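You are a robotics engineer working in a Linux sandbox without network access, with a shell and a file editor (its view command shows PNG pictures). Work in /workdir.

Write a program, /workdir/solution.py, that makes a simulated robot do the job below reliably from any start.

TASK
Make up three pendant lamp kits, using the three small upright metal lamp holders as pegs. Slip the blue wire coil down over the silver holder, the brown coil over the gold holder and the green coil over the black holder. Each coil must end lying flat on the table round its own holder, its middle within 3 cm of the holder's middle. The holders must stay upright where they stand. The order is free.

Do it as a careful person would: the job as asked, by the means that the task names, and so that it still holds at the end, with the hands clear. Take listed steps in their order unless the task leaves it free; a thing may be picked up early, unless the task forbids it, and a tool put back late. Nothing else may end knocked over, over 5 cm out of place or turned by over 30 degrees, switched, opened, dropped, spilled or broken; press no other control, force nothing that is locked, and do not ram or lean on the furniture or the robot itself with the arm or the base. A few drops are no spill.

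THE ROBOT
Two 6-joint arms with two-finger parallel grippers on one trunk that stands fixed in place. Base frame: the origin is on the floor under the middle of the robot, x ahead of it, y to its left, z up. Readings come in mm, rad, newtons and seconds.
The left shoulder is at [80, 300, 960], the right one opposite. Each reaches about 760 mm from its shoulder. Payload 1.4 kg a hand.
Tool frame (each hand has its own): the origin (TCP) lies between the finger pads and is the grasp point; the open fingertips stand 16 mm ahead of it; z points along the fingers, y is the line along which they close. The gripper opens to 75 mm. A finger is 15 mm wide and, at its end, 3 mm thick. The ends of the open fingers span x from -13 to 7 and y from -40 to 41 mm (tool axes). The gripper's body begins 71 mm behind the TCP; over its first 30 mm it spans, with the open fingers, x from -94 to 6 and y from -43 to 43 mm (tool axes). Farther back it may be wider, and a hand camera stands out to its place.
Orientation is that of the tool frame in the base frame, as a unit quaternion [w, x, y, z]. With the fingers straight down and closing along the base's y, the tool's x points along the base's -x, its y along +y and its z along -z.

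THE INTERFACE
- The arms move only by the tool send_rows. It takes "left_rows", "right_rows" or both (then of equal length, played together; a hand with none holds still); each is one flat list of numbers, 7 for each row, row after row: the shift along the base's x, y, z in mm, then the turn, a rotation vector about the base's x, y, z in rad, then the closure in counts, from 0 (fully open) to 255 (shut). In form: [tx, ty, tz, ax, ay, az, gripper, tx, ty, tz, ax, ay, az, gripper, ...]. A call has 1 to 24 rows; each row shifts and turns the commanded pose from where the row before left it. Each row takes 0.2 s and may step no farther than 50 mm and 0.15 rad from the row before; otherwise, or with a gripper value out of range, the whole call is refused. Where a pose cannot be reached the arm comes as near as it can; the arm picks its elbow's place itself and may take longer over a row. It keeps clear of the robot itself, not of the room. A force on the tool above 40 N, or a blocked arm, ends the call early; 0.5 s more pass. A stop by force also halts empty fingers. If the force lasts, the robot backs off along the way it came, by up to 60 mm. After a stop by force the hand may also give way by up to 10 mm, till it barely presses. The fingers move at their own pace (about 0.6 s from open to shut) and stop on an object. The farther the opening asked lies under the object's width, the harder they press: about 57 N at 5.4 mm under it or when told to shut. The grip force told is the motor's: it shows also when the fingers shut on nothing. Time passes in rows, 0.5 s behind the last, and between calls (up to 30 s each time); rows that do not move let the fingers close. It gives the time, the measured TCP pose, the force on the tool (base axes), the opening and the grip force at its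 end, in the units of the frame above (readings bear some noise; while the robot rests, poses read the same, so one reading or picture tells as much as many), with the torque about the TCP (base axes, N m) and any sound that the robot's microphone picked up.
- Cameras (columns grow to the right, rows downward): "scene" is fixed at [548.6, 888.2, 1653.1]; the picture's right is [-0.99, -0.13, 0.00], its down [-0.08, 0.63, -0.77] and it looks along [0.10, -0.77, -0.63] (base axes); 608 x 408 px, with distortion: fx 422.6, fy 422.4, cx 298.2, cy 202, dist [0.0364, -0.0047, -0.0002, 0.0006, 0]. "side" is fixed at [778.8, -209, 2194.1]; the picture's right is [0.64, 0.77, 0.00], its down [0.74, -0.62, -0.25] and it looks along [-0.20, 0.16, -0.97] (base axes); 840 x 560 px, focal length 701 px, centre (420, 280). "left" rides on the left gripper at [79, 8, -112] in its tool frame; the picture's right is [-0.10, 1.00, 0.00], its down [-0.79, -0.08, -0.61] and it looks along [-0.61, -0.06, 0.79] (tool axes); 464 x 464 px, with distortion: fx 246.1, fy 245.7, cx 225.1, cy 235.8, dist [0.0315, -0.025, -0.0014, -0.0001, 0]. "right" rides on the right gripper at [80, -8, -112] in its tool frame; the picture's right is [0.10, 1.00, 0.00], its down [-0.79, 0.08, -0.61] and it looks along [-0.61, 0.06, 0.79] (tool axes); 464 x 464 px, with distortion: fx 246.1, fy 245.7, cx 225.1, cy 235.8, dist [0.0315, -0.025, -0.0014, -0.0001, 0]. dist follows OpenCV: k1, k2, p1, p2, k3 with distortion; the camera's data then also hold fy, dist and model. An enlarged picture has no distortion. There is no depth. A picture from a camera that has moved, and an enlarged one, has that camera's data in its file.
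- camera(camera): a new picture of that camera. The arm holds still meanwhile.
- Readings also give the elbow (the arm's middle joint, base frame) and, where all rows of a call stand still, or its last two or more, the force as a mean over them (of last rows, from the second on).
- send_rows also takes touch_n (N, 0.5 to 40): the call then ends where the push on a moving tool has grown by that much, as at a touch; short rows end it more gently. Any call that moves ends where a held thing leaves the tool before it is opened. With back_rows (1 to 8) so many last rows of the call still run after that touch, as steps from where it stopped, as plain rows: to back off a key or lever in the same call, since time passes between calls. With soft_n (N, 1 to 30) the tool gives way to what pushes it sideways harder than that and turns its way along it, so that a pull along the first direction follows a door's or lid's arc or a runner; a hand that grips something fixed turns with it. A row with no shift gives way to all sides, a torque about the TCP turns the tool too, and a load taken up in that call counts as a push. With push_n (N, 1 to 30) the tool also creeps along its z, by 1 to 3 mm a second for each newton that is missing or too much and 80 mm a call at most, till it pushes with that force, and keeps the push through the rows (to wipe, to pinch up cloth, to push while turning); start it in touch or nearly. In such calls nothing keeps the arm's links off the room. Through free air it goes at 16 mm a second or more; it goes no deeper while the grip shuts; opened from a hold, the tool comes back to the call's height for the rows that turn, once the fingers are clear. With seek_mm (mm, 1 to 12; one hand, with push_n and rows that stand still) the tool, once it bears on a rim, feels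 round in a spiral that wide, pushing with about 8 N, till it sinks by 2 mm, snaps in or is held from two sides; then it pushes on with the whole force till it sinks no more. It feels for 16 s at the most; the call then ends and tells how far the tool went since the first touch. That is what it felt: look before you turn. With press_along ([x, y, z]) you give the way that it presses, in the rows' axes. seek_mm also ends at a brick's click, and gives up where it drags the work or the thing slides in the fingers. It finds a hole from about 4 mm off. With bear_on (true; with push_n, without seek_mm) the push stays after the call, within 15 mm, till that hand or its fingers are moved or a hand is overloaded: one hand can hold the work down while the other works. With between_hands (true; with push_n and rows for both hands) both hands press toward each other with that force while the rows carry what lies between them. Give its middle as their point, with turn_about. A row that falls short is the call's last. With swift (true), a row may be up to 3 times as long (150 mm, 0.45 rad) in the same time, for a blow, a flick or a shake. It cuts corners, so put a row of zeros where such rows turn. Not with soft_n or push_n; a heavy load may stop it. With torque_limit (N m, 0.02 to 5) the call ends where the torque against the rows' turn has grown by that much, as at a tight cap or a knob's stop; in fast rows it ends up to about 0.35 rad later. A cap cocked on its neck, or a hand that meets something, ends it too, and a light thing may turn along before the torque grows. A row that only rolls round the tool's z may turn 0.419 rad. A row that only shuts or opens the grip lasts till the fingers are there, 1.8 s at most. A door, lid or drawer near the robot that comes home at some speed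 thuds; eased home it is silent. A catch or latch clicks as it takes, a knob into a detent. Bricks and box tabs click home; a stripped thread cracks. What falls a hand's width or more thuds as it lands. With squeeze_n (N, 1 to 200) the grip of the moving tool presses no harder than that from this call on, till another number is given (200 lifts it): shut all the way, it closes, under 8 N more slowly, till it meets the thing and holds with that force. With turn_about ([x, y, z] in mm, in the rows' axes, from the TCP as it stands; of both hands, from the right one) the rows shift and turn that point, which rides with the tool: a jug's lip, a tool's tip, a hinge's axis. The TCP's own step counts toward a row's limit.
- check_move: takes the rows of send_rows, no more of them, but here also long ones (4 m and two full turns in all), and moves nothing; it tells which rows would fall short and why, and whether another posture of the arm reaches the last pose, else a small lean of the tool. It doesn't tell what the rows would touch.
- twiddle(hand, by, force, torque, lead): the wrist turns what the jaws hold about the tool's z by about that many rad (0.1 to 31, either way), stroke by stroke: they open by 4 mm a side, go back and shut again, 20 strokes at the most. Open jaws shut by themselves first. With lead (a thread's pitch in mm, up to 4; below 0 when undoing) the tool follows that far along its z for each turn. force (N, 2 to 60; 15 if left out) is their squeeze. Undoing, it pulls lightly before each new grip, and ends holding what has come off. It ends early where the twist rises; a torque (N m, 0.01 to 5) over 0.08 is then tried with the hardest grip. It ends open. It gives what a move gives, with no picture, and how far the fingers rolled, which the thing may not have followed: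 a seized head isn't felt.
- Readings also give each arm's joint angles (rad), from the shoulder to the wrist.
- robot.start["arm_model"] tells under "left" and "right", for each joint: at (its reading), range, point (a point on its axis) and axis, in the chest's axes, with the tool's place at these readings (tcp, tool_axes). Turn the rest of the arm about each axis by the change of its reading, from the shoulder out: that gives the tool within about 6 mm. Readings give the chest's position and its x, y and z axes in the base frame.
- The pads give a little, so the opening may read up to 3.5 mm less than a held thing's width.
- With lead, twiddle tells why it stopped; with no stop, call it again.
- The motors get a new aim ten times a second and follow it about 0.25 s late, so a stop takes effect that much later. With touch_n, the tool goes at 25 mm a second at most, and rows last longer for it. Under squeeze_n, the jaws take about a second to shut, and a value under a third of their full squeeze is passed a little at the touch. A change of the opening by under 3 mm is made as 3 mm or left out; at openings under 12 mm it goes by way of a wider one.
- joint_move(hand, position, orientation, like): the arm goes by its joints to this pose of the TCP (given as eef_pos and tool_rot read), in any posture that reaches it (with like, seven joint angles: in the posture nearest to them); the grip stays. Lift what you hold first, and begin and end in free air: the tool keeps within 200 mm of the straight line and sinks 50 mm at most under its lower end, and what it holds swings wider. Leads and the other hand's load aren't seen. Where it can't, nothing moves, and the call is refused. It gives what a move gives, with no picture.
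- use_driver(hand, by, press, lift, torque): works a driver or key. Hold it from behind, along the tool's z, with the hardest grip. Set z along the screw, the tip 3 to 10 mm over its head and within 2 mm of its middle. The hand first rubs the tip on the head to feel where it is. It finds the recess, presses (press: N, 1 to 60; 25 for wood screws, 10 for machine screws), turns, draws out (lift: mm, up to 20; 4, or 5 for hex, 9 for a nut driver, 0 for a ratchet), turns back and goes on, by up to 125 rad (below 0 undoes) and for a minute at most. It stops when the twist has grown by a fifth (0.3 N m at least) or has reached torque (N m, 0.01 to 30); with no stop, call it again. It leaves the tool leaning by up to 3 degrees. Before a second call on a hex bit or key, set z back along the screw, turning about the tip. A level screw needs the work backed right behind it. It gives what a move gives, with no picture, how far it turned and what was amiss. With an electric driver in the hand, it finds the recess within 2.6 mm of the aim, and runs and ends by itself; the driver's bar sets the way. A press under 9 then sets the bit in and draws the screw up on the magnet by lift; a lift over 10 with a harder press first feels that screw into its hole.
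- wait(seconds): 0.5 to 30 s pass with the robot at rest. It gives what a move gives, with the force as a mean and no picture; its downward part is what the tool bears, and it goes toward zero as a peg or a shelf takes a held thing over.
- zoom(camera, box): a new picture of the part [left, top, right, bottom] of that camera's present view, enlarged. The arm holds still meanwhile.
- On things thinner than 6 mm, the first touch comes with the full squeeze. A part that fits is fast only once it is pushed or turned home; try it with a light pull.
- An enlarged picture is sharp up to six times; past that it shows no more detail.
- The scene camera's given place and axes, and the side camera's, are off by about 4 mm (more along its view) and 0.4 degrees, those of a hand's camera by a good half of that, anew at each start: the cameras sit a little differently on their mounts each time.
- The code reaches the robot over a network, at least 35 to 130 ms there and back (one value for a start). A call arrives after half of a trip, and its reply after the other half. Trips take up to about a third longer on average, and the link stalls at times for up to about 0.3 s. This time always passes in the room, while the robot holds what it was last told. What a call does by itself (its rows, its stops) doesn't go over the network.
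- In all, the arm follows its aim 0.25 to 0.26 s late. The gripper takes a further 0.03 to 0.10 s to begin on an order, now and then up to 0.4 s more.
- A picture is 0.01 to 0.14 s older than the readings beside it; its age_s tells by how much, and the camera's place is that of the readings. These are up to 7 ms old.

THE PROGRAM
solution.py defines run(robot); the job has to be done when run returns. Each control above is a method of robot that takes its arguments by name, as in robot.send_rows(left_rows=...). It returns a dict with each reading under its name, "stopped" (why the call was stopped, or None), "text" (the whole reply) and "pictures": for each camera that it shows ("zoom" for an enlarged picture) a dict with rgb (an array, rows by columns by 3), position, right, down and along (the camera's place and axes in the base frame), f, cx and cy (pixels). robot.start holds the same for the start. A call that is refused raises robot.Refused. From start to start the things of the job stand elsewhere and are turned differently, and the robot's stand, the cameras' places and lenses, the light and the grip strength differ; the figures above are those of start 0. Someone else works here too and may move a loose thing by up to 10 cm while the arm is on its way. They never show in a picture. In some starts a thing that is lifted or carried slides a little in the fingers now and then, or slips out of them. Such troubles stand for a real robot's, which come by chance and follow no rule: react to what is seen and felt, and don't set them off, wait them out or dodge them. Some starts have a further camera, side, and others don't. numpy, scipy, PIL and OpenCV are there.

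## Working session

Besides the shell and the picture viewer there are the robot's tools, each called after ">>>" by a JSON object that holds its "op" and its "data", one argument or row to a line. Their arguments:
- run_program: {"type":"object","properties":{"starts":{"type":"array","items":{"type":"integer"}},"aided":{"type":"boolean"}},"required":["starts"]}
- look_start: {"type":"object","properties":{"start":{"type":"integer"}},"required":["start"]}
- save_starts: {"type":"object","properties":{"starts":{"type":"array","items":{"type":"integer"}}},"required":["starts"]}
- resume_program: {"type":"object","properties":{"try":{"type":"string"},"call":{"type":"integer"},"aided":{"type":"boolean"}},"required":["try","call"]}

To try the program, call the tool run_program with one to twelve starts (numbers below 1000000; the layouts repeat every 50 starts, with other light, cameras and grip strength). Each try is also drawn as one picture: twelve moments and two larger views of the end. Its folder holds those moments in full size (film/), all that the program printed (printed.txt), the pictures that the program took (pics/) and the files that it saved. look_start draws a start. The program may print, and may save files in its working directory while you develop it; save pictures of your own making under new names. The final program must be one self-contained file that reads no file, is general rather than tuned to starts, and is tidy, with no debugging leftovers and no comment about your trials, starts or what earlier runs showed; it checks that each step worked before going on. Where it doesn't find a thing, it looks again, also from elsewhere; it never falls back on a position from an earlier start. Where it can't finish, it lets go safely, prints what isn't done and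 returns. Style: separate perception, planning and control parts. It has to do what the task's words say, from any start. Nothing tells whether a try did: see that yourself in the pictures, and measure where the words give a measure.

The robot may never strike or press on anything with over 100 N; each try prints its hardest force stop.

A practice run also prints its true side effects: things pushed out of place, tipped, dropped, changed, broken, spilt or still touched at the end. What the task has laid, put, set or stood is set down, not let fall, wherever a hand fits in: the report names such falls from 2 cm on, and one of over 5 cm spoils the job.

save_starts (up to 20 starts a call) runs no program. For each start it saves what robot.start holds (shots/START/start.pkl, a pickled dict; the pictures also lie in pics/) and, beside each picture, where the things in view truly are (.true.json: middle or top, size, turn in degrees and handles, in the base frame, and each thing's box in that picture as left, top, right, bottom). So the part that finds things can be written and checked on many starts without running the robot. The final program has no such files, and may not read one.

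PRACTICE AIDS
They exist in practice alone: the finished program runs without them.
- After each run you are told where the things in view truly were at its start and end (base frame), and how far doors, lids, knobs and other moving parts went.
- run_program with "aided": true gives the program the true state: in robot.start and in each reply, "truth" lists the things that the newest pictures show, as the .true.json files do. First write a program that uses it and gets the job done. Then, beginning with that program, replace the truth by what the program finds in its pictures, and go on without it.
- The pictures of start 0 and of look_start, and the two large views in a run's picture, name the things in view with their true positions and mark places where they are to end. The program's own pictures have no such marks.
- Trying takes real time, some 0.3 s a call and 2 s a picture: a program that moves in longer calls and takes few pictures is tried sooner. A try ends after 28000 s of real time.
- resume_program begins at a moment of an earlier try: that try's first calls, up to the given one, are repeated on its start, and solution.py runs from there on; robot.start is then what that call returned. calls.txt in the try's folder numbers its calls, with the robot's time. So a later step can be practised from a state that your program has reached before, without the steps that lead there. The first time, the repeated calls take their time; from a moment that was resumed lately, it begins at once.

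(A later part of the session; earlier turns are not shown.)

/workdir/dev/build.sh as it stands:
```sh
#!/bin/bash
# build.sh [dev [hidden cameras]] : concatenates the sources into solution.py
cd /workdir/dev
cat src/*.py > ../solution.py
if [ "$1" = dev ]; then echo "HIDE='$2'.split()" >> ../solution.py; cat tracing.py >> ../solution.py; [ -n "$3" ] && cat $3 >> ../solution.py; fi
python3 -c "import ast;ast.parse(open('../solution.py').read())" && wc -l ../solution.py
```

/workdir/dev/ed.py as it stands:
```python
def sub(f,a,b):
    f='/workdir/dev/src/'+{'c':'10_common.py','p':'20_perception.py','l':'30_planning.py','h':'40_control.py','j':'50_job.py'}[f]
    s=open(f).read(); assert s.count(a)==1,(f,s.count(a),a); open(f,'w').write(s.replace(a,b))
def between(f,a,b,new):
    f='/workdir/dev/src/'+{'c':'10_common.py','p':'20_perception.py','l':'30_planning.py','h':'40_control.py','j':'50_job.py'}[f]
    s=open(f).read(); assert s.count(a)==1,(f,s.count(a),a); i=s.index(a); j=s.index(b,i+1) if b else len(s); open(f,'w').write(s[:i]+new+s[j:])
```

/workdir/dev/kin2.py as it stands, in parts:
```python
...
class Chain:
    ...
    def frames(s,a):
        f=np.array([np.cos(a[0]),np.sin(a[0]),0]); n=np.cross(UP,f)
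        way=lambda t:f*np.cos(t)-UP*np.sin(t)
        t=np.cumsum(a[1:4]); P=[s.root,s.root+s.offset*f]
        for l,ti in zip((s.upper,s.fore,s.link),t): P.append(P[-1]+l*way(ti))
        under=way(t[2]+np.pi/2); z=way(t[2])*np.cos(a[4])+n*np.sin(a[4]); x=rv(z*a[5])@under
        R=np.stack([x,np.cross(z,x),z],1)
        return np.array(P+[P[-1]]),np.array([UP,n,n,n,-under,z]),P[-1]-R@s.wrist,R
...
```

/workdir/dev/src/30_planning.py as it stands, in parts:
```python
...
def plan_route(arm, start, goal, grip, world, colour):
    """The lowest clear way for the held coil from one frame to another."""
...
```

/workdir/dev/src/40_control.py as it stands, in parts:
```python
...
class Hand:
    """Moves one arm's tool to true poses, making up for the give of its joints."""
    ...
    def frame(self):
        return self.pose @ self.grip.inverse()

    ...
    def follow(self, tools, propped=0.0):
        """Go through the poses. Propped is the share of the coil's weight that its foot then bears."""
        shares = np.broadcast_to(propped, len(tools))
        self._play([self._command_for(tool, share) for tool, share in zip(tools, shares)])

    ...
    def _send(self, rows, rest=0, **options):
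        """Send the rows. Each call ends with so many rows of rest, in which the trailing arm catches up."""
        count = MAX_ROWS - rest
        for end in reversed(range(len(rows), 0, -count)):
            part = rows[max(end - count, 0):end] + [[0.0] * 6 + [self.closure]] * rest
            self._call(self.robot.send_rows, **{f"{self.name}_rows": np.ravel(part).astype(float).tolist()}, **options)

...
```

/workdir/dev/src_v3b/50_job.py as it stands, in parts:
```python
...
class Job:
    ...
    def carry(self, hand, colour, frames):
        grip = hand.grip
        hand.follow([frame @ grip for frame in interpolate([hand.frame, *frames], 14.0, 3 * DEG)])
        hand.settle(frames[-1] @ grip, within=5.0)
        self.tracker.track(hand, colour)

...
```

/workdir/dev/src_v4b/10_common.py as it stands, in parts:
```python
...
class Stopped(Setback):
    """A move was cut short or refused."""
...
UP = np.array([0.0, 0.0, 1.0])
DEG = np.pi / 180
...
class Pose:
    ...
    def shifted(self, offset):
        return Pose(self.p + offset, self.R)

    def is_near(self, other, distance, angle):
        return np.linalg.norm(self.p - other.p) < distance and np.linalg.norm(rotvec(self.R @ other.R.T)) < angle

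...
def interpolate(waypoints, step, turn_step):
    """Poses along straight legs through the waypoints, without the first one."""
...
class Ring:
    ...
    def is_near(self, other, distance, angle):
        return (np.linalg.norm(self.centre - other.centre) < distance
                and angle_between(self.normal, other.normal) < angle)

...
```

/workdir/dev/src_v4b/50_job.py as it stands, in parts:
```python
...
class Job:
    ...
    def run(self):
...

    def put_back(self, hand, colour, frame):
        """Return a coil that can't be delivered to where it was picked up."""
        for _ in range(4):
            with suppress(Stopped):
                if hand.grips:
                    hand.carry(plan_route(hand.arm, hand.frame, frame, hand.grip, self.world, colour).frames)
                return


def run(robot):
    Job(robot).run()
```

```bash
cd /workdir/dev; python3 summ.py '046*' | sed 's/ gaps.*cpu/ cpu/' | cut -c1-140; ./build.sh; python3 - <<'E'
import ast,re,collections
s=open('/workdir/solution.py').read(); t=ast.parse(s)
defs=set()
for n in ast.walk(t):
    if isinstance(n,(ast.FunctionDef,ast.ClassDef)): defs.add(n.name)
    if isinstance(n,ast.Name) and isinstance(n.ctx,ast.Store): defs.add(n.id)
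    if isinstance(n,ast.Attribute) and isinstance(n.ctx,ast.Store): defs.add(n.attr)
    if isinstance(n,ast.alias): defs.add(n.asname or n.name)
use=collections.Counter()
for n in ast.walk(t):
    if isinstance(n,ast.Name) and isinstance(n.ctx,ast.Load): use[n.id]+=1
    if isinstance(n,ast.Attribute) and isinstance(n.ctx,ast.Load): use[n.attr]+=1
print('unused',[d for d in defs if not use[d] and not d.startswith('__')])
for f in ast.walk(t):
    if isinstance(f,ast.FunctionDef):
        names={n.id for n in ast.walk(f) if isinstance(n,ast.Name) and isinstance(n.ctx,ast.Load)}
        st={n.id for n in ast.walk(f) if isinstance(n,ast.Name) and isinstance(n.ctx,ast.Store)}
        u=[a.arg for a in f.args.args if a.arg not in names and a.arg!='self']+[x for x in st if x not in names and x!='_']
        if u: print(f.name,u)
print(max(len(l) for l in s.split('\n')))
E
sed -n '/^class Hand/,$p' src/40_control.py | sed -n '55,200p'
```

```text
046_start750 bl off4 | br off8 | gr off7 picks 4 slides 0 stops 0 sights 4 tracks 11 surveys 1 cpu 75
046_start752 bl off9 | br off9 | gr off12 hat79 picks 3 slides 0 stops 0 sights 3 tracks 12 surveys 1 cpu 68
046_start756 bl off5 | br off3 | gr off10 hat77 picks 3 slides 0 stops 0 sights 5 tracks 12 surveys 1 cpu 75
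046_start757 bl off6 | br off15 | gr off23 hat84 picks 4 slides 1 stops 0 sights 4 tracks 17 surveys 1 cpu 88
046_start758 bl off8 | br off15 | gr off8 picks 3 slides 0 stops 0 sights 3 tracks 12 surveys 1 cpu 67
046_start759 bl off5 | br off8 | gr off9 hat76 picks 3 slides 0 stops 0 sights 3 tracks 12 surveys 1 cpu 70
046_start763 bl off6 | br off8 | gr off14 hat72 picks 3 slides 0 stops 0 sights 3 tracks 13 surveys 1 cpu 70
046_start764 bl off13 | br off10 | gr off12 picks 3 slides 0 stops 0 sights 5 tracks 13 surveys 1 cpu 79
046_start768 bl off5 | br off0 | gr off6 hat92 picks 3 slides 0 stops 0 sights 5 tracks 12 surveys 1 cpu 77
046_start769 bl off11 | br off4 | gr off10 picks 5 slides 0 stops 2 sights 6 tracks 12 surveys 1 cpu 98
1702 ../solution.py
unused ['_']
119

    def look(self):
        return self.camera().look()

    def camera(self):
        return Camera(self.robot, self.name, self.camera_pose)

    def take_hold(self, ring):
        self.hold = ring.moved(self.pose.inverse())

    def correct(self, motion):
        """Take in that the tool is off from where it was believed to be by this motion, if it can be that far off."""
        tool = motion @ self.pose
        if tool.is_near(self.read, 45.0, 12 * DEG):
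            self.arm.calibrate(self.read, tool)

    def start_afresh(self):
        """Drop the corrections, and name the pose outright: after a stop the command is only roughly known."""
        self.arm.calibrate(self.read, self.read)
        x, y, z, w = Rotation.from_matrix(self.command.R).as_quat().tolist()
        self._call(self.robot.joint_move, hand=self.name, position=self.command.p.tolist(), orientation=[w, x, y, z],
                   like=self.joints)

    # ---- moving the tool ----

    def follow(self, tools, propped=0.0):
        """Go through the poses. Propped is the share of the coil's weight that its foot then bears."""
        shares = np.broadcast_to(propped, len(tools))
        self._play([self._command_for(tool, share) for tool, share in zip(tools, shares)])

    def nudge(self, way):
        """Shift the command as it is, so that the arm goes on bearing and pressing as it does."""
        self._play(interpolate([self.command, self.command.shifted(way)], 8.0, 1.0))

    def rock(self, angle):
        """Tilt the standing coil further up about its foot, in the same manner."""
        foot = self.grip.inverse()
        raised = self.command @ foot @ Pose(np.zeros(3), turn([0.0, -angle, 0.0])) @ self.grip
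        self._play(interpolate([self.command, raised], 8.0, 2 * DEG))

    def glide(self, goal):
        self.follow(interpolate([self.pose, goal], 12.0, 4 * DEG))

    def settle(self, goal, within):
        """Trim the command till the readings show the tool at the goal."""
        for _ in range(4):
            if self.pose.is_near(goal, within, 2 * DEG) or np.linalg.norm(self.lead) > MAX_LEAD:
                return
            trim = self.trim + 0.8 * (self.arm.angles(goal) - self.arm.angles(self.pose))
            self.trim = trim / max(1.0, np.max(np.abs(trim) / MAX_TRIM))
            self.follow([goal])

    def move(self, goal):
        self.glide(goal)
        self.settle(goal, within=3.0)

    def untrim(self):
        self.trim = np.zeros(6)

    def lift(self):
        """Take the coil's weight over from the table, and raise it to the height at which it is carried."""
        start = self.pose
        goal = start.shifted(np.clip(CARRY_HEIGHT + TABLE_Z - self.frame.p[2], 12.0, CARRY_HEIGHT) * UP)
        self.laden = True
        self.untrim()
        rising = [start.shifted((goal.p - start.p) * share) for share in (0, 0, 0, 1 / 3, 2 / 3, 1)]
        self.follow(rising, propped=[1, 0.6, 0.3, 0, 0, 0])
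        self.settle(goal, within=6.0)

    def carry(self, frames):
        """Take the coil through the frames, and at the last one hand its weight over to the table.

        It doesn't pause over that place, as the wrist can't hold a steeply tilted coil still.
        """
        *aloft, over, standing = [self.frame, *frames]
        way = interpolate([*aloft, over], 14.0, 3 * DEG) + interpolate([over, standing.shifted(-4 * UP)], 6.0, 3 * DEG)
        self.follow([frame @ self.grip for frame in way + way[-1:] * 4], [0.0] * len(way) + [0.2, 0.4, 0.6, 0.8])

    def relax(self):
        """Leave the whole weight to the table, so that the arm doesn't spring up when the coil is let go."""
        self.laden = False
        self.untrim()
        with suppress(Stopped):
            self.follow([self.pose.shifted(-5 * UP)])

    # ---- moving the fingers ----

    def set_fingers(self, gaps, pause=0, **options):
        """Bring the fingers to each of the gaps in turn, with so many rows of rest after each."""
        closures = [int(round(255 * (1 - min(gap, 75) / 75))) for gap in gaps]
        self.closure = closures[-1]
        self._send([[0.0] * 6 + [closure] for closure in closures for _ in range(1 + pause)], **options)

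    def close(self, squeeze):
        self.set_fingers([0.0], pause=5, squeeze_n=squeeze)

    def release(self):
        """Part the fingers; little by little if they grip, so that a standing coil sinks flat between them."""
        if self.laden and self.grips:
            self.relax()
        gaps = np.arange(self.gap - 3, max(LEAVE_GAP, self.gap + 12) + 1.5, 3.1) if self.grips else [OPEN_GAP]
        for _ in range(4):
            with suppress(Stopped):
                self.set_fingers([gap for gap in gaps if gap > self.gap - 4] or [self.gap], pause=2)
                break
        self.hold, self.laden = None, False
        self.untrim()

    # ---- the link to the robot ----

    def _command_for(self, tool, propped):
        chain, angles = self.arm.chain, self.arm.angles(tool)
        if self.laden:
            placed, pivots, axes = chain.place(angles)
            lever = placed.point(self.hold.centre) - pivots
            lever -= propped * (placed.point(self.grip.inverse().p) - pivots)
            angles = angles - YIELD * dot(axes, np.cross(lever, -UP))
        return chain.place(np.clip(angles + self.trim, chain.lowest + DEG, chain.highest - DEG))[0]

    def _play(self, commands):
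        steps = (45.0, 0.14) if self.hold is None else (16.0, 0.06)
        poses = [self.command] + interpolate([self.command, *commands], *steps)
        self.command = poses[-1]
        self._send([[*(b.p - a.p), *rotvec(b.R @ a.R.T), self.closure] for a, b in zip(poses, poses[1:])], rest=3)

    def _send(self, rows, rest=0, **options):
        """Send the rows. Each call ends with so many rows of rest, in which the trailing arm catches up."""
        count = MAX_ROWS - rest
        for end in reversed(range(len(rows), 0, -count)):
            part = rows[max(end - count, 0):end] + [[0.0] * 6 + [self.closure]] * rest
            self._call(self.robot.send_rows, **{f"{self.name}_rows": np.ravel(part).astype(float).tolist()}, **options)

    def _call(self, control, **arguments):
        try:
            reply = control(**arguments)
            self._take_readings(reply)
            reason = reply["stopped"]
        except self.robot.Refused as refusal:
            reason = f"refused: {refusal}"
        if reason:
            self.untrim()
            self.command = self._command_for(self.pose, 0.6 * self.stands) if self.grips else self.read
            raise Stopped(reason)

    def _take_readings(self, reply):
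        w, x, y, z = reply[f"{self.name}_tool_rot"]
```

```bash
cd /workdir/dev; python3 - <<'E'
from ed import *
between('j','    def put_back(','def run(robot)','''    def put_back(self, hand, colour, origin):
        """Return a coil that can't be delivered to the frame at which it was picked up."""
        for _ in range(4):
            with suppress(Stopped):
                if hand.grips and hand.frame.is_near(origin, 45.0, 10 * DEG):
                    hand.carry([hand.frame, origin])
                elif hand.grips:
                    hand.carry(plan_route(hand.arm, hand.frame, origin, hand.grip, self.world, colour).frames)
                return


''')
sub('h','''        It doesn't pause over that place, as the wrist can't hold a steeply tilted coil still.''','''        There is no pause over that place, where a steeply tilted coil takes all the wrist's strength.''')
E
cat > inj2.py <<'E'

_sh=is_shallow; _cnt=[0]
def is_shallow(g):
    _cnt[0]+=1
    return _sh(g) or _cnt[0] in (1,3)
_carry=Hand.carry; _c2=[0]
def _carry2(self,frames):
    _c2[0]+=1
    if _c2[0]==5:
        # stop in mid-air by force: the sim then takes the measured pose as its command
        way=interpolate([self.frame,*frames[:-1]],14.0,3*DEG); way=way[:2*len(way)//3]
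        self.follow([f@self.grip for f in way]); self.command=self.command.shifted(0*UP)
        self._send([[0,0,3.0,0,0,0,self.closure]]*6,touch_n=0.5)
        raise Stopped('injected')
    return _carry(self,frames)
Hand.carry=_carry2
E
./build.sh dev "" inj2.py; sed -n '/^class Job/,$p' src/50_job.py | sed -n '52,80p;118,190p'
```

```text
1812 ../solution.py
        return (cheapest(plan_move(arms, self.world, colour) for colour in leaning)
                or cheapest(plan_move(arms, self.world, colour) for colour in todo))

    def handle(self, pick):
        """Carry or slide one coil, and end with the hand empty and out of the way whatever happens."""
        hand, colour = self.hands[pick.arm.name], pick.colour
        try:
            pick = self.take(hand, pick)
            if pick.goal is None:
                self.deliver(hand, colour)
            else:
                self.slide(hand, colour, pick.goal)
        except Setback as setback:
            print(f"A setback with the {colour} coil: {setback}.")
            slipped_out = hand.hold is not None and not hand.grips
            if not slipped_out:
                pick.arm.failed_headings[colour].append(pick.heading)
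            if hand.laden and hand.grips:
                self.put_back(hand, colour, frame_on(self.world.coils[colour], level(pick.heading)))
        if hand.hold is not None:
            self.world.coils[colour] = Ring.lying(laid_flat(hand.frame))
        hand.release()
        self.park(hand)

    # ---- with the hand empty ----

    def transit(self, hand, goal):
        hand.untrim()
        hand.follow(plan_transit(hand.arm, hand.pose, goal, self.world))
            return False
        hand.settle(tool.shifted(8 * UP), within=4.0)
        hand.follow([tool.shifted(3 * UP), tool.shifted(-2 * UP)])
        return True

    # ---- with a coil in the hand ----

    def deliver(self, hand, colour):
        """Bring the gripped coil over its holder, standing on its foot."""
        hand.lift()
        self.tracker.track(hand, colour)
        if is_shallow(hand.grip):
            raise Setback("it slid down in the fingers")
        for _ in range(3):
            hook, route = plan_hook(hand.arm, hand.frame, hand.grip, self.world, colour)
            if route.cost >= IMPOSSIBLE:
                raise Setback("there is no clear way to its holder with this grip")
            hand.carry(route.frames)
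            self.tracker.track(hand, colour, standing=hand.stands)
            if self.hook_on(hand, colour, hook):
                return
        raise Setback("it couldn't be lined up with its holder")

    def hook_on(self, hand, colour, hook):
        """Push the standing coil on, so that its raised side passes over the holder; tells whether it stands right."""
        holders, goal = self.world.holders, laid_flat(hook.over(np.zeros(3)))
        if not hand.stands or not hand.frame.is_near(hook.before(holders[colour]), 30.0, 20 * DEG):
            return False
        for _ in range(3):
            if hand.coil.tilt > PASSING_TILT - 2 * DEG:
                return self.drag(hand, colour, goal, 5.5) < 12.0 and swing_room(hand.frame, holders[colour]) > 3.0
            hand.rock(PASSING_TILT + DEG - hand.coil.tilt)
            self.tracker.track(hand, colour, standing=True)
        return False

    def slide(self, hand, colour, goal):
        """Move the lying coil to the goal without lifting it."""
        hand.nudge(-3 * UP)
        self.tracker.track(hand, colour, standing=True)
        self.drag(hand, colour, goal, 2.5 if self.world.encircles(colour) else 12.0)
        hand.glide(hand.pose)

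    def drag(self, hand, colour, goal, within):
        """Drag the coil over the table toward the goal while it follows. Returns the distance that is left."""
        for _ in range(6):
            way = self.way_to(hand, colour, goal)
            if np.linalg.norm(way) < within or np.linalg.norm(hand.lead[:2]) > 30.0:
                break
            hand.nudge(0.9 * way)
            self.tracker.track(hand, colour, standing=True)
        return np.linalg.norm(self.way_to(hand, colour, goal))

    def way_to(self, hand, colour, goal):
        """From where the gripped coil would come to lie to the goal, which counts from its holder's foot."""
        return (self.world.holders[colour] + goal - laid_flat(hand.frame)) * [1, 1, 0]

    def put_back(self, hand, colour, origin):
        """Return a coil that can't be delivered to the frame at which it was picked up."""
        for _ in range(4):
            with suppress(Stopped):
                if hand.grips and hand.frame.is_near(origin, 45.0, 10 * DEG):
                    hand.carry([hand.frame, origin])
                elif hand.grips:
                    hand.carry(plan_route(hand.arm, hand.frame, origin, hand.grip, self.world, colour).frames)
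                return


def run(robot):
    Job(robot).run()
```

>>> {"op": "run_program", "data": {
  "starts": [808,819,803],
  "aided": true
}}

```text
start 808: the program ran to its end; ended at 544 s after 258 calls; force stops 0; side effects: none; picture: runs/047_start808/film.png
truly, at the start (base frame, mm): wire coil middle [540.0, 209.0, 895.0], turned 177.0 degrees; store table top [680.0, -50.0, 880.0], turned -90.0 degrees; wire coil middle [543.0, -26.0, 895.0], turned 0.0 degrees; wire coil middle [474.0, -243.0, 895.0], turned 53.0 degrees; lamp holder middle [710.0, -246.0, 911.0], turned -180.0 degrees; lamp holder middle [713.0, 242.0, 911.0], turned -180.0 degrees
truly, at the end (base frame, mm): wire coil middle [726.0, 242.0, 895.0], turned -173.0 degrees; store table top [680.0, -50.0, 880.0], turned -90.0 degrees; wire coil middle [782.0, -44.0, 895.0], turned -33.0 degrees; wire coil middle [717.0, -243.0, 895.0], turned 40.0 degrees
A setback with the green coil: it slid down in the fingers.
A setback with the blue coil: it slid down in the fingers.
A setback with the brown coil: stopped in row 2 (right hand): the force on the tool changed by as much as was asked; the commanded pose now lies on the row's line, as far along as the tool got.

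start 819: the program ran to its end; ended at 647 s after 283 calls; force stops 0; side effects: none; picture: runs/047_start819/film.png
truly, at the start (base frame, mm): wire coil middle [441.0, 153.0, 895.0], turned 85.0 degrees; store table top [680.0, -100.0, 880.0], turned -90.0 degrees; wire coil middle [459.0, -63.0, 895.0], turned 24.0 degrees; wire coil middle [512.0, -273.0, 895.0], turned 168.0 degrees; lamp holder middle [592.0, 270.0, 911.0], turned -180.0 degrees; lamp holder middle [649.0, -372.0, 911.0], turned -180.0 degrees
truly, at the end (base frame, mm): wire coil middle [600.0, 275.0, 895.0], turned 104.0 degrees; store table top [680.0, -100.0, 880.0], turned -90.0 degrees; wire coil middle [822.0, -124.0, 895.0], turned -3.0 degrees; wire coil middle [654.0, -378.0, 895.0], turned 154.0 degrees; lamp holder middle [592.0, 270.0, 911.0], turned -180.0 degrees; lamp holder middle [649.0, -372.0, 911.0], turned -180.0 degrees
A setback with the blue coil: it slid down in the fingers.
A setback with the green coil: it slid down in the fingers.
A setback with the green coil: stopped in row 10 (right hand): the held thing left the tool; the commanded pose is now the measured one.
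A setback with the green coil: stopped in row 10 (right hand): the held thing left the tool; the commanded pose is now the measured one.
A setback with the brown coil: stopped in row 2 (right hand): the force on the tool changed by as much as was asked; the commanded pose now lies on the row's line, as far along as the tool got.

start 803: the program ran to its end; ended at 611 s after 285 calls; force stops 0; side effects: none; picture: runs/047_start803/film.png
truly, at the start (base frame, mm): wire coil middle [521.0, 274.0, 895.0], turned 60.0 degrees; store table top [680.0, -100.0, 880.0], turned -90.0 degrees; wire coil middle [467.0, -84.0, 895.0], turned 99.0 degrees; wire coil middle [452.0, -311.0, 895.0], turned -19.0 degrees; lamp holder middle [627.0, -77.0, 911.0], turned -180.0 degrees; lamp holder middle [749.0, 253.0, 911.0], turned -180.0 degrees
truly, at the end (base frame, mm): wire coil middle [753.0, 247.0, 895.0], turned 25.0 degrees; store table top [680.0, -100.0, 880.0], turned -90.0 degrees; wire coil middle [634.0, -73.0, 895.0], turned 89.0 degrees; wire coil middle [766.0, -274.0, 895.0], turned -67.0 degrees
A setback with the green coil: it slid down in the fingers.
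A setback with the green coil: it slid down in the fingers.
A setback with the brown coil: it slid down in the fingers.
A setback with the blue coil: stopped in row 2 (left hand): the force on the tool changed by as much as was asked; the commanded pose now lies on the row's line, as far along as the tool got.
```

```bash
cd /workdir/dev; cp -r src src_v4c; ./build.sh; grep -n "_say\|HIDE\|truth\|open(\|pickle" ../solution.py; awk 'length>120' ../solution.py | wc -l; head -22 ../solution.py; md5sum ../solution.py
```

```text
1704 ../solution.py
0
"""Slip three wire coils over three lamp holders.

A coil is gripped by its wall and stood on its near edge just before its holder.
It is pushed on till its raised side has passed over the holder, and sinks flat
as the fingers ease apart. Lengths are in mm and angles in rad, in the base frame unless noted.

Parts: geometry, perception, planning, control, the job.
"""
from contextlib import suppress
from dataclasses import dataclass, replace
from itertools import combinations

import cv2
import numpy as np
from scipy import ndimage
from scipy.optimize import least_squares
from scipy.spatial.transform import Rotation


class Setback(Exception):
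    """A step didn't work out."""

9d80f20feabf61fa9e71161910eeac33  ../solution.py
```

>>> {"op": "run_program", "data": {
  "starts": [20,21,22,23,24,25,26,27,28,29]
}}

```text
start 20: the program ran to its end; ended at 423 s after 175 calls; force stops 0; side effects: none; picture: runs/048_start20/film.png
truly, at the start (base frame, mm): wire coil middle [444.0, 234.0, 895.0], turned -33.0 degrees; store table top [630.0, -100.0, 880.0], turned -90.0 degrees; wire coil middle [457.0, -31.0, 895.0], turned 178.0 degrees; wire coil middle [497.0, -394.0, 895.0], turned 84.0 degrees; lamp holder middle [631.0, -354.0, 911.0], turned -180.0 degrees
truly, at the end (base frame, mm): wire coil middle [731.0, 138.0, 895.0], turned -37.0 degrees; store table top [630.0, -100.0, 880.0], turned -90.0 degrees; wire coil middle [763.0, -54.0, 895.0], turned -138.0 degrees; wire coil middle [641.0, -358.0, 895.0], turned 75.0 degrees; lamp holder middle [631.0, -354.0, 911.0], turned -180.0 degrees
A setback with the brown coil: it slid down in the fingers.

start 21: the program ran to its end; ended at 355 s after 156 calls; force stops 0; side effects: none; picture: runs/048_start21/film.png
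truly, at the start (base frame, mm): wire coil middle [437.0, 217.0, 895.0], turned 113.0 degrees; store table top [630.0, -150.0, 880.0], turned -90.0 degrees; wire coil middle [492.0, -77.0, 895.0], turned -98.0 degrees; wire coil middle [478.0, -312.0, 895.0], turned -111.0 degrees; lamp holder middle [742.0, -327.0, 911.0], turned -180.0 degrees; lamp holder middle [734.0, 175.0, 911.0], turned -180.0 degrees
truly, at the end (base frame, mm): wire coil middle [740.0, 169.0, 895.0], turned 107.0 degrees; store table top [630.0, -150.0, 880.0], turned -90.0 degrees; wire coil middle [787.0, -82.0, 895.0], turned -136.0 degrees; wire coil middle [745.0, -325.0, 895.0], turned -115.0 degrees

start 22: the program ran to its end; ended at 335 s after 146 calls; force stops 0; side effects: none; picture: runs/048_start22/film.png
truly, at the start (base frame, mm): wire coil middle [514.0, 210.0, 895.0], turned -36.0 degrees; store table top [680.0, -50.0, 880.0], turned -90.0 degrees; wire coil middle [496.0, -27.0, 895.0], turned 59.0 degrees; wire coil middle [475.0, -284.0, 895.0], turned -91.0 degrees; lamp holder middle [725.0, -260.0, 911.0], turned -180.0 degrees; lamp holder middle [648.0, -27.0, 911.0], turned -180.0 degrees
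truly, at the end (base frame, mm): wire coil middle [826.0, 224.0, 895.0], turned -64.0 degrees; store table top [680.0, -50.0, 880.0], turned -90.0 degrees; wire coil middle [654.0, -23.0, 895.0], turned 76.0 degrees; wire coil middle [732.0, -259.0, 895.0], turned -102.0 degrees

start 23: the program ran to its end; ended at 346 s after 146 calls; force stops 0; side effects: none; picture: runs/048_start23/film.png
truly, at the start (base frame, mm): wire coil middle [480.0, 200.0, 895.0], turned -180.0 degrees; store table top [680.0, -50.0, 880.0], turned -90.0 degrees; wire coil middle [508.0, -34.0, 895.0], turned -93.0 degrees; wire coil middle [440.0, -267.0, 895.0], turned -176.0 degrees; lamp holder middle [664.0, -134.0, 911.0], turned -180.0 degrees; lamp holder middle [692.0, 76.0, 911.0], turned -180.0 degrees
truly, at the end (base frame, mm): wire coil middle [823.0, 230.0, 895.0], turned 150.0 degrees; store table top [680.0, -50.0, 880.0], turned -90.0 degrees; wire coil middle [696.0, 73.0, 895.0], turned -59.0 degrees; wire coil middle [667.0, -127.0, 895.0], turned -162.0 degrees
truly, parts that move: top tool cabinet drawer slides from 0 (shut) to 375 (open) mm: 0 at the start, 0 to 0 on the way, 0 at the end

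start 24: the program ran to its end; ended at 534 s after 226 calls; force stops 0; side effects: none; picture: runs/048_start24/film.png
truly, at the start (base frame, mm): wire coil middle [510.0, 286.0, 895.0], turned -31.0 degrees; store table top [680.0, -50.0, 880.0], turned -90.0 degrees; wire coil middle [519.0, -6.0, 895.0], turned -144.0 degrees; wire coil middle [469.0, -233.0, 895.0], turned 79.0 degrees; lamp holder middle [629.0, -302.0, 911.0], turned -180.0 degrees; lamp holder middle [684.0, 347.0, 911.0], turned -180.0 degrees
truly, at the end (base frame, mm): wire coil middle [688.0, 344.0, 895.0], turned -60.0 degrees; store table top [680.0, -50.0, 880.0], turned -90.0 degrees; wire coil middle [725.0, -40.0, 895.0], turned -109.0 degrees; wire coil middle [635.0, -303.0, 895.0], turned 72.0 degrees; lamp holder middle [629.0, -302.0, 911.0], turned -180.0 degrees
truly, parts that move: top tool cabinet drawer slides from 0 (shut) to 375 (open) mm: 0 at the start, 0 to 0 on the way, 0 at the end
A setback with the brown coil: stopped in row 10 (right hand): the held thing left the tool; the commanded pose is now the measured one.

start 25: the program ran to its end; ended at 421 s after 172 calls; force stops 0; side effects: none; picture: runs/048_start25/film.png
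truly, at the start (base frame, mm): wire coil middle [408.0, 271.0, 895.0], turned 86.0 degrees; store table top [630.0, -50.0, 880.0], turned -90.0 degrees; wire coil middle [430.0, 22.0, 895.0], turned 87.0 degrees; wire coil middle [422.0, -206.0, 895.0], turned 114.0 degrees; lamp holder middle [565.0, 205.0, 911.0], turned -180.0 degrees; lamp holder middle [613.0, -118.0, 911.0], turned -180.0 degrees
truly, at the end (base frame, mm): wire coil middle [573.0, 209.0, 895.0], turned 97.0 degrees; store table top [630.0, -50.0, 880.0], turned -90.0 degrees; wire coil middle [740.0, 77.0, 895.0], turned 93.0 degrees; wire coil middle [598.0, -115.0, 895.0], turned 124.0 degrees; lamp holder middle [565.0, 205.0, 911.0], turned -180.0 degrees
A setback with the brown coil: it slid down in the fingers.

start 26: the program ran to its end; ended at 330 s after 142 calls; force stops 0; side effects: none; picture: runs/048_start26/film.png
truly, at the start (base frame, mm): wire coil middle [484.0, 306.0, 895.0], turned 0.0 degrees; store table top [680.0, -50.0, 880.0], turned -90.0 degrees; wire coil middle [503.0, -13.0, 895.0], turned 2.0 degrees; wire coil middle [491.0, -330.0, 895.0], turned 111.0 degrees; lamp holder middle [716.0, -233.0, 911.0], turned -180.0 degrees
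truly, at the end (base frame, mm): wire coil middle [753.0, 342.0, 895.0], turned -15.0 degrees; store table top [680.0, -50.0, 880.0], turned -90.0 degrees; wire coil middle [746.0, -37.0, 895.0], turned 20.0 degrees; wire coil middle [723.0, -235.0, 895.0], turned 88.0 degrees; top tool cabinet drawer middle [-100.0, -641.0, 872.0], slid to 0.0 (shut 0.0, open 375.0)
truly, parts that move: top tool cabinet drawer slides from 0 (shut) to 375 (open) mm: 0 at the start, 0 to 0 on the way, 0 at the end

start 27: the program ran to its end; ended at 343 s after 144 calls; force stops 0; side effects: none; picture: runs/048_start27/film.png
truly, at the start (base frame, mm): wire coil middle [480.0, 273.0, 895.0], turned 100.0 degrees; store table top [630.0, -50.0, 880.0], turned -90.0 degrees; wire coil middle [423.0, 72.0, 895.0], turned 5.0 degrees; wire coil middle [451.0, -347.0, 895.0], turned 10.0 degrees; lamp holder middle [659.0, 262.0, 911.0], turned -180.0 degrees; lamp holder middle [597.0, 36.0, 911.0], turned -180.0 degrees; lamp holder middle [704.0, -192.0, 911.0], turned -180.0 degrees
truly, at the end (base frame, mm): wire coil middle [665.0, 265.0, 895.0], turned 103.0 degrees; store table top [630.0, -50.0, 880.0], turned -90.0 degrees; wire coil middle [601.0, 35.0, 895.0], turned 6.0 degrees; wire coil middle [711.0, -189.0, 895.0], turned 25.0 degrees; lamp holder middle [659.0, 262.0, 911.0], turned -180.0 degrees

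start 28: the program ran to its end; ended at 384 s after 168 calls; force stops 0; side effects: none; picture: runs/048_start28/film.png
truly, at the start (base frame, mm): wire coil middle [482.0, 326.0, 895.0], turned 68.0 degrees; store table top [630.0, -50.0, 880.0], turned -90.0 degrees; wire coil middle [475.0, 16.0, 895.0], turned 3.0 degrees; wire coil middle [460.0, -186.0, 895.0], turned 2.0 degrees; lamp holder middle [590.0, -336.0, 911.0], turned -180.0 degrees; lamp holder middle [637.0, 275.0, 911.0], turned -180.0 degrees
truly, at the end (base frame, mm): wire coil middle [645.0, 274.0, 895.0], turned 64.0 degrees; store table top [630.0, -50.0, 880.0], turned -90.0 degrees; wire coil middle [756.0, -44.0, 895.0], turned 21.0 degrees; wire coil middle [593.0, -341.0, 895.0], turned 2.0 degrees; lamp holder middle [590.0, -336.0, 911.0], turned -180.0 degrees; lamp holder middle [637.0, 275.0, 911.0], turned -180.0 degrees
A setback with the blue coil: stopped in row 10 (left hand): the held thing left the tool; the commanded pose is now the measured one.

start 29: the program ran to its end; ended at 362 s after 144 calls; force stops 0; side effects: none; picture: runs/048_start29/film.png
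truly, at the start (base frame, mm): wire coil middle [477.0, 165.0, 895.0], turned -14.0 degrees; store table top [680.0, -100.0, 880.0], turned -90.0 degrees; wire coil middle [450.0, -42.0, 895.0], turned -4.0 degrees; wire coil middle [462.0, -397.0, 895.0], turned -99.0 degrees; lamp holder middle [636.0, 324.0, 911.0], turned -180.0 degrees; lamp holder middle [662.0, -184.0, 911.0], turned -180.0 degrees
truly, at the end (base frame, mm): wire coil middle [639.0, 327.0, 895.0], turned -18.0 degrees; store table top [680.0, -100.0, 880.0], turned -90.0 degrees; wire coil middle [728.0, 2.0, 895.0], turned -15.0 degrees; wire coil middle [667.0, -185.0, 895.0], turned -103.0 degrees; lamp holder middle [636.0, 324.0, 911.0], turned -180.0 degrees
```

```bash
cd /workdir/dev; ls ../runs/048_start20 ../runs/048_start20/film; cat ../runs/048_start2*/printed.txt | grep -c "Not done"; cat > endv.py <<'E'
import sys,cv2,numpy as np
# crops of the labelled end view of each try
tiles=[]
for r in sys.argv[1:]:
    im=cv2.imread(f'/workdir/runs/{r}/film.png')[600:1000,0:640]
    m=(im[...,0]>200)&(im[...,2]>200)&(im[...,1]<90); ys,xs=np.nonzero(m)
    x0=int(np.clip(xs.min()-25,0,640-330)); y0=int(np.clip((ys.min()+ys.max())//2-125,0,150))
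    t=cv2.resize(im[y0:y0+250,x0:x0+330],None,fx=1.9,fy=1.9,interpolation=cv2.INTER_CUBIC)
    cv2.putText(t,r.split('start')[1],(5,28),0,1,(255,255,255),2); tiles.append(t)
while len(tiles)%3: tiles.append(np.zeros_like(tiles[0]))
cv2.imwrite('v.png',np.vstack([np.hstack(tiles[i:i+3]) for i in range(0,len(tiles),3)]))
E
python3 endv.py 048_start2{0,1,2,3,4,5}; cp v.png v2.png; python3 endv.py 048_start2{6,7,8,9}
```

```text
../runs/048_start20:
calls.txt
film
film.png
pics
printed.txt
solution.py

../runs/048_start20/film:
00_0s.png
01_19s.png
02_49s.png
03_75s.png
04_99s.png
05_123s.png
06_169s.png
07_203s.png
08_247s.png
09_297s.png
10_378s.png
11_423s.png
0
```

View /workdir/dev/v2.png

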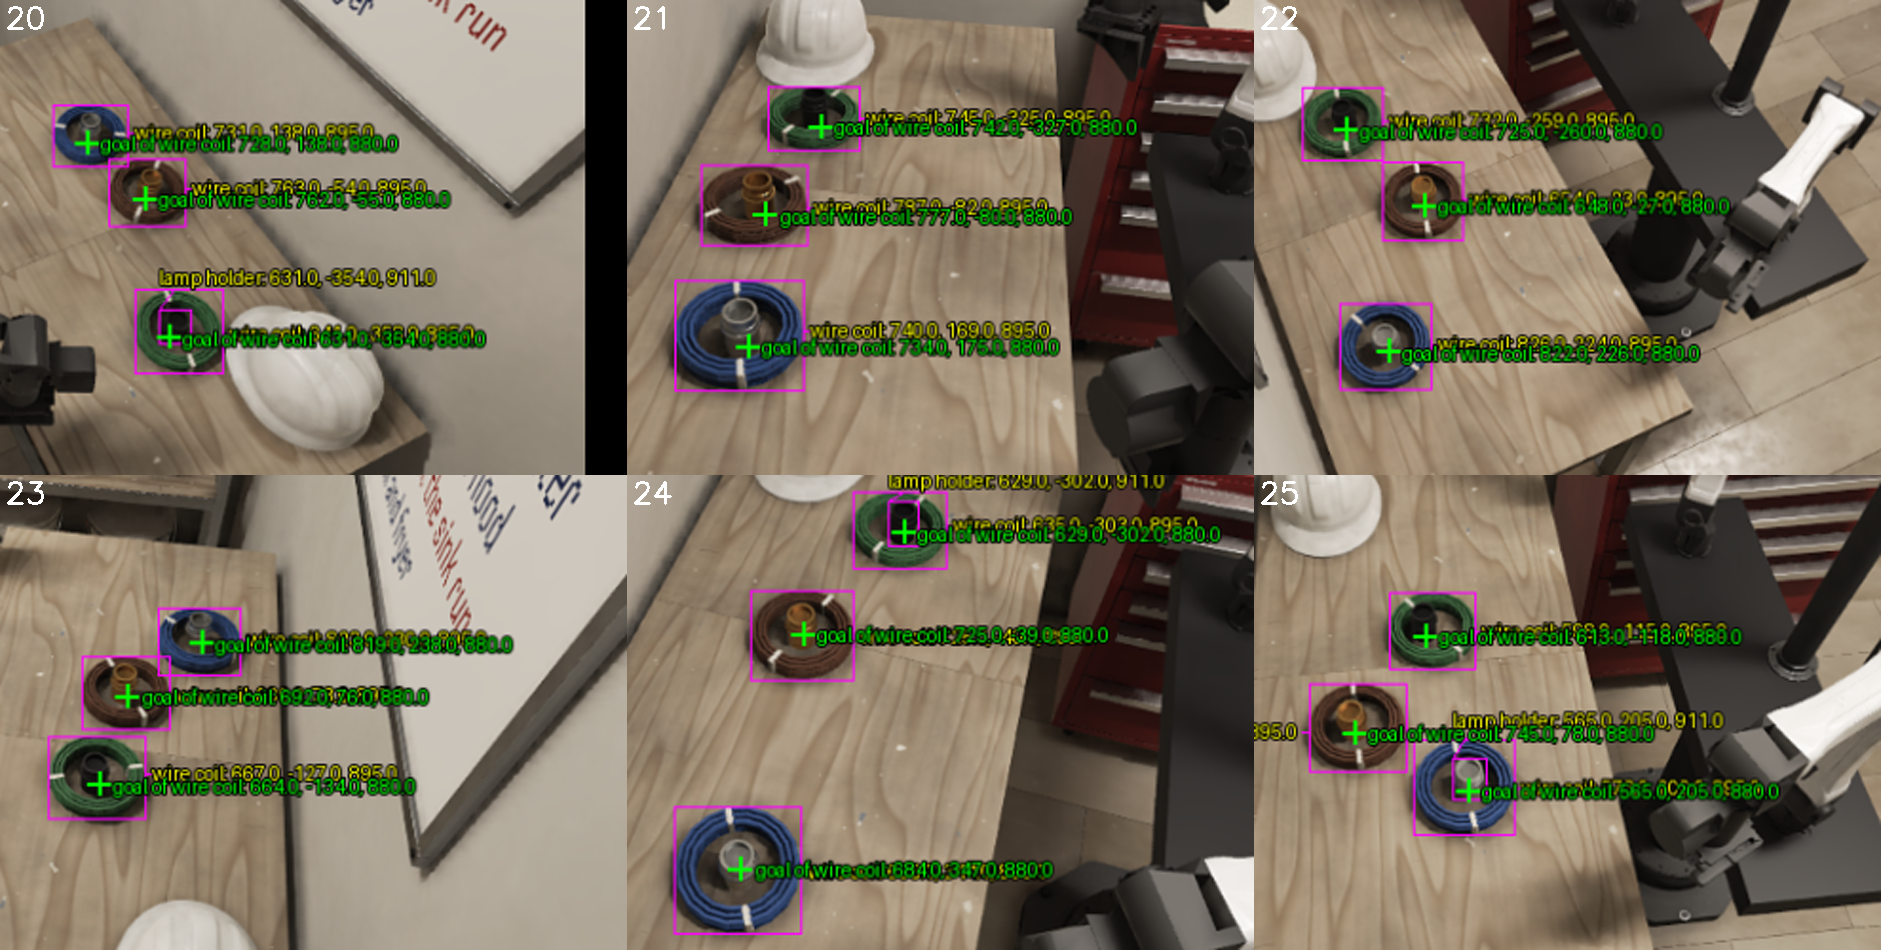

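View /workdir/dev/v.png

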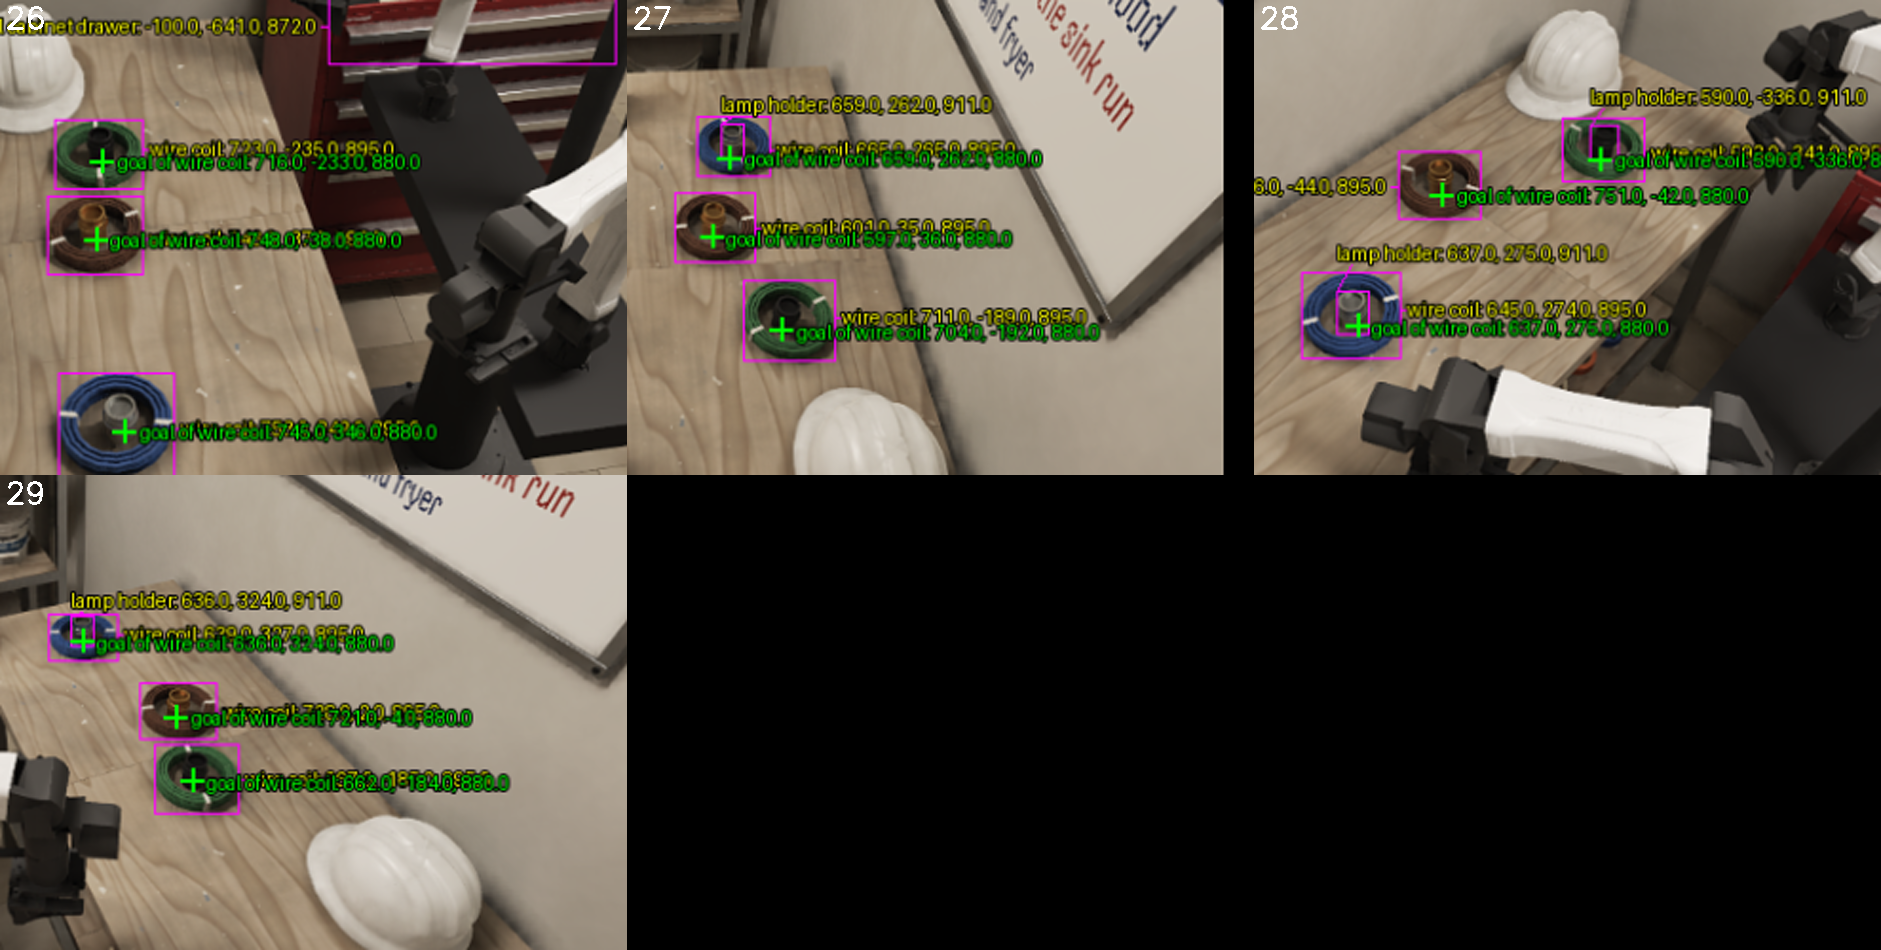

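```bash
cd /workdir; md5sum solution.py; wc -l solution.py; ls; ls dev; cat dev/endv.py
```

```text
9d80f20feabf61fa9e71161910eeac33  solution.py
1704 solution.py
dev
pics
runs
shots
solution.py
start0
base.py
build.sh
calls.py
cam.py
col.py
data.py
e1.py
e2.py
ed.py
endv.py
exp_base.py
f.sh
geo.py
inj1.py
inj2.py
kin.py
kin2.py
layouts.pkl
lib.py
m1.png
m2.png
m3.png
montage.py
ov.py
p1.py
p2.py
p3.py
p4.py
pics.py
reach.py
rel.py
show.py
src
src_v1
src_v2a
src_v2b
src_v3a
src_v3b
src_v4a
src_v4b
src_v4c
summ.py
t1.py
t10.py
t11.py
t12.py
t13.py
t14.py
t15.py
t16.py
t17.py
t18.py
t19.py
t2.py
t20.py
t21.py
t22.py
t23.py
t24.py
t25.py
t26.py
t27.py
t28.py
t29.py
t3.py
t30.py
t31.py
t32.py
t33.py
t34.py
t35.py
t36.py
t37.py
t38.py
t39.py
t4.py
t40.py
t41.py
t42.py
t43.py
t44.py
t45.py
t46.py
t47.py
t48.py
t49.py
t5.py
t50.py
t51.py
t52.py
t53.py
t54.py
t55.py
t56.py
t6.py
t7.py
t8.py
t9.py
tr.sh
tracing.py
truth.py
v.png
v2.png
w2.pkl
wood.pkl
z1.png
import sys,cv2,numpy as np
# crops of the labelled end view of each try
tiles=[]
for r in sys.argv[1:]:
    im=cv2.imread(f'/workdir/runs/{r}/film.png')[600:1000,0:640]
    m=(im[...,0]>200)&(im[...,2]>200)&(im[...,1]<90); ys,xs=np.nonzero(m)
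    x0=int(np.clip(xs.min()-25,0,640-330)); y0=int(np.clip((ys.min()+ys.max())//2-125,0,150))
    t=cv2.resize(im[y0:y0+250,x0:x0+330],None,fx=1.9,fy=1.9,interpolation=cv2.INTER_CUBIC)
    cv2.putText(t,r.split('start')[1],(5,28),0,1,(255,255,255),2); tiles.append(t)
while len(tiles)%3: tiles.append(np.zeros_like(tiles[0]))
cv2.imwrite('v.png',np.vstack([np.hstack(tiles[i:i+3]) for i in range(0,len(tiles),3)]))
```

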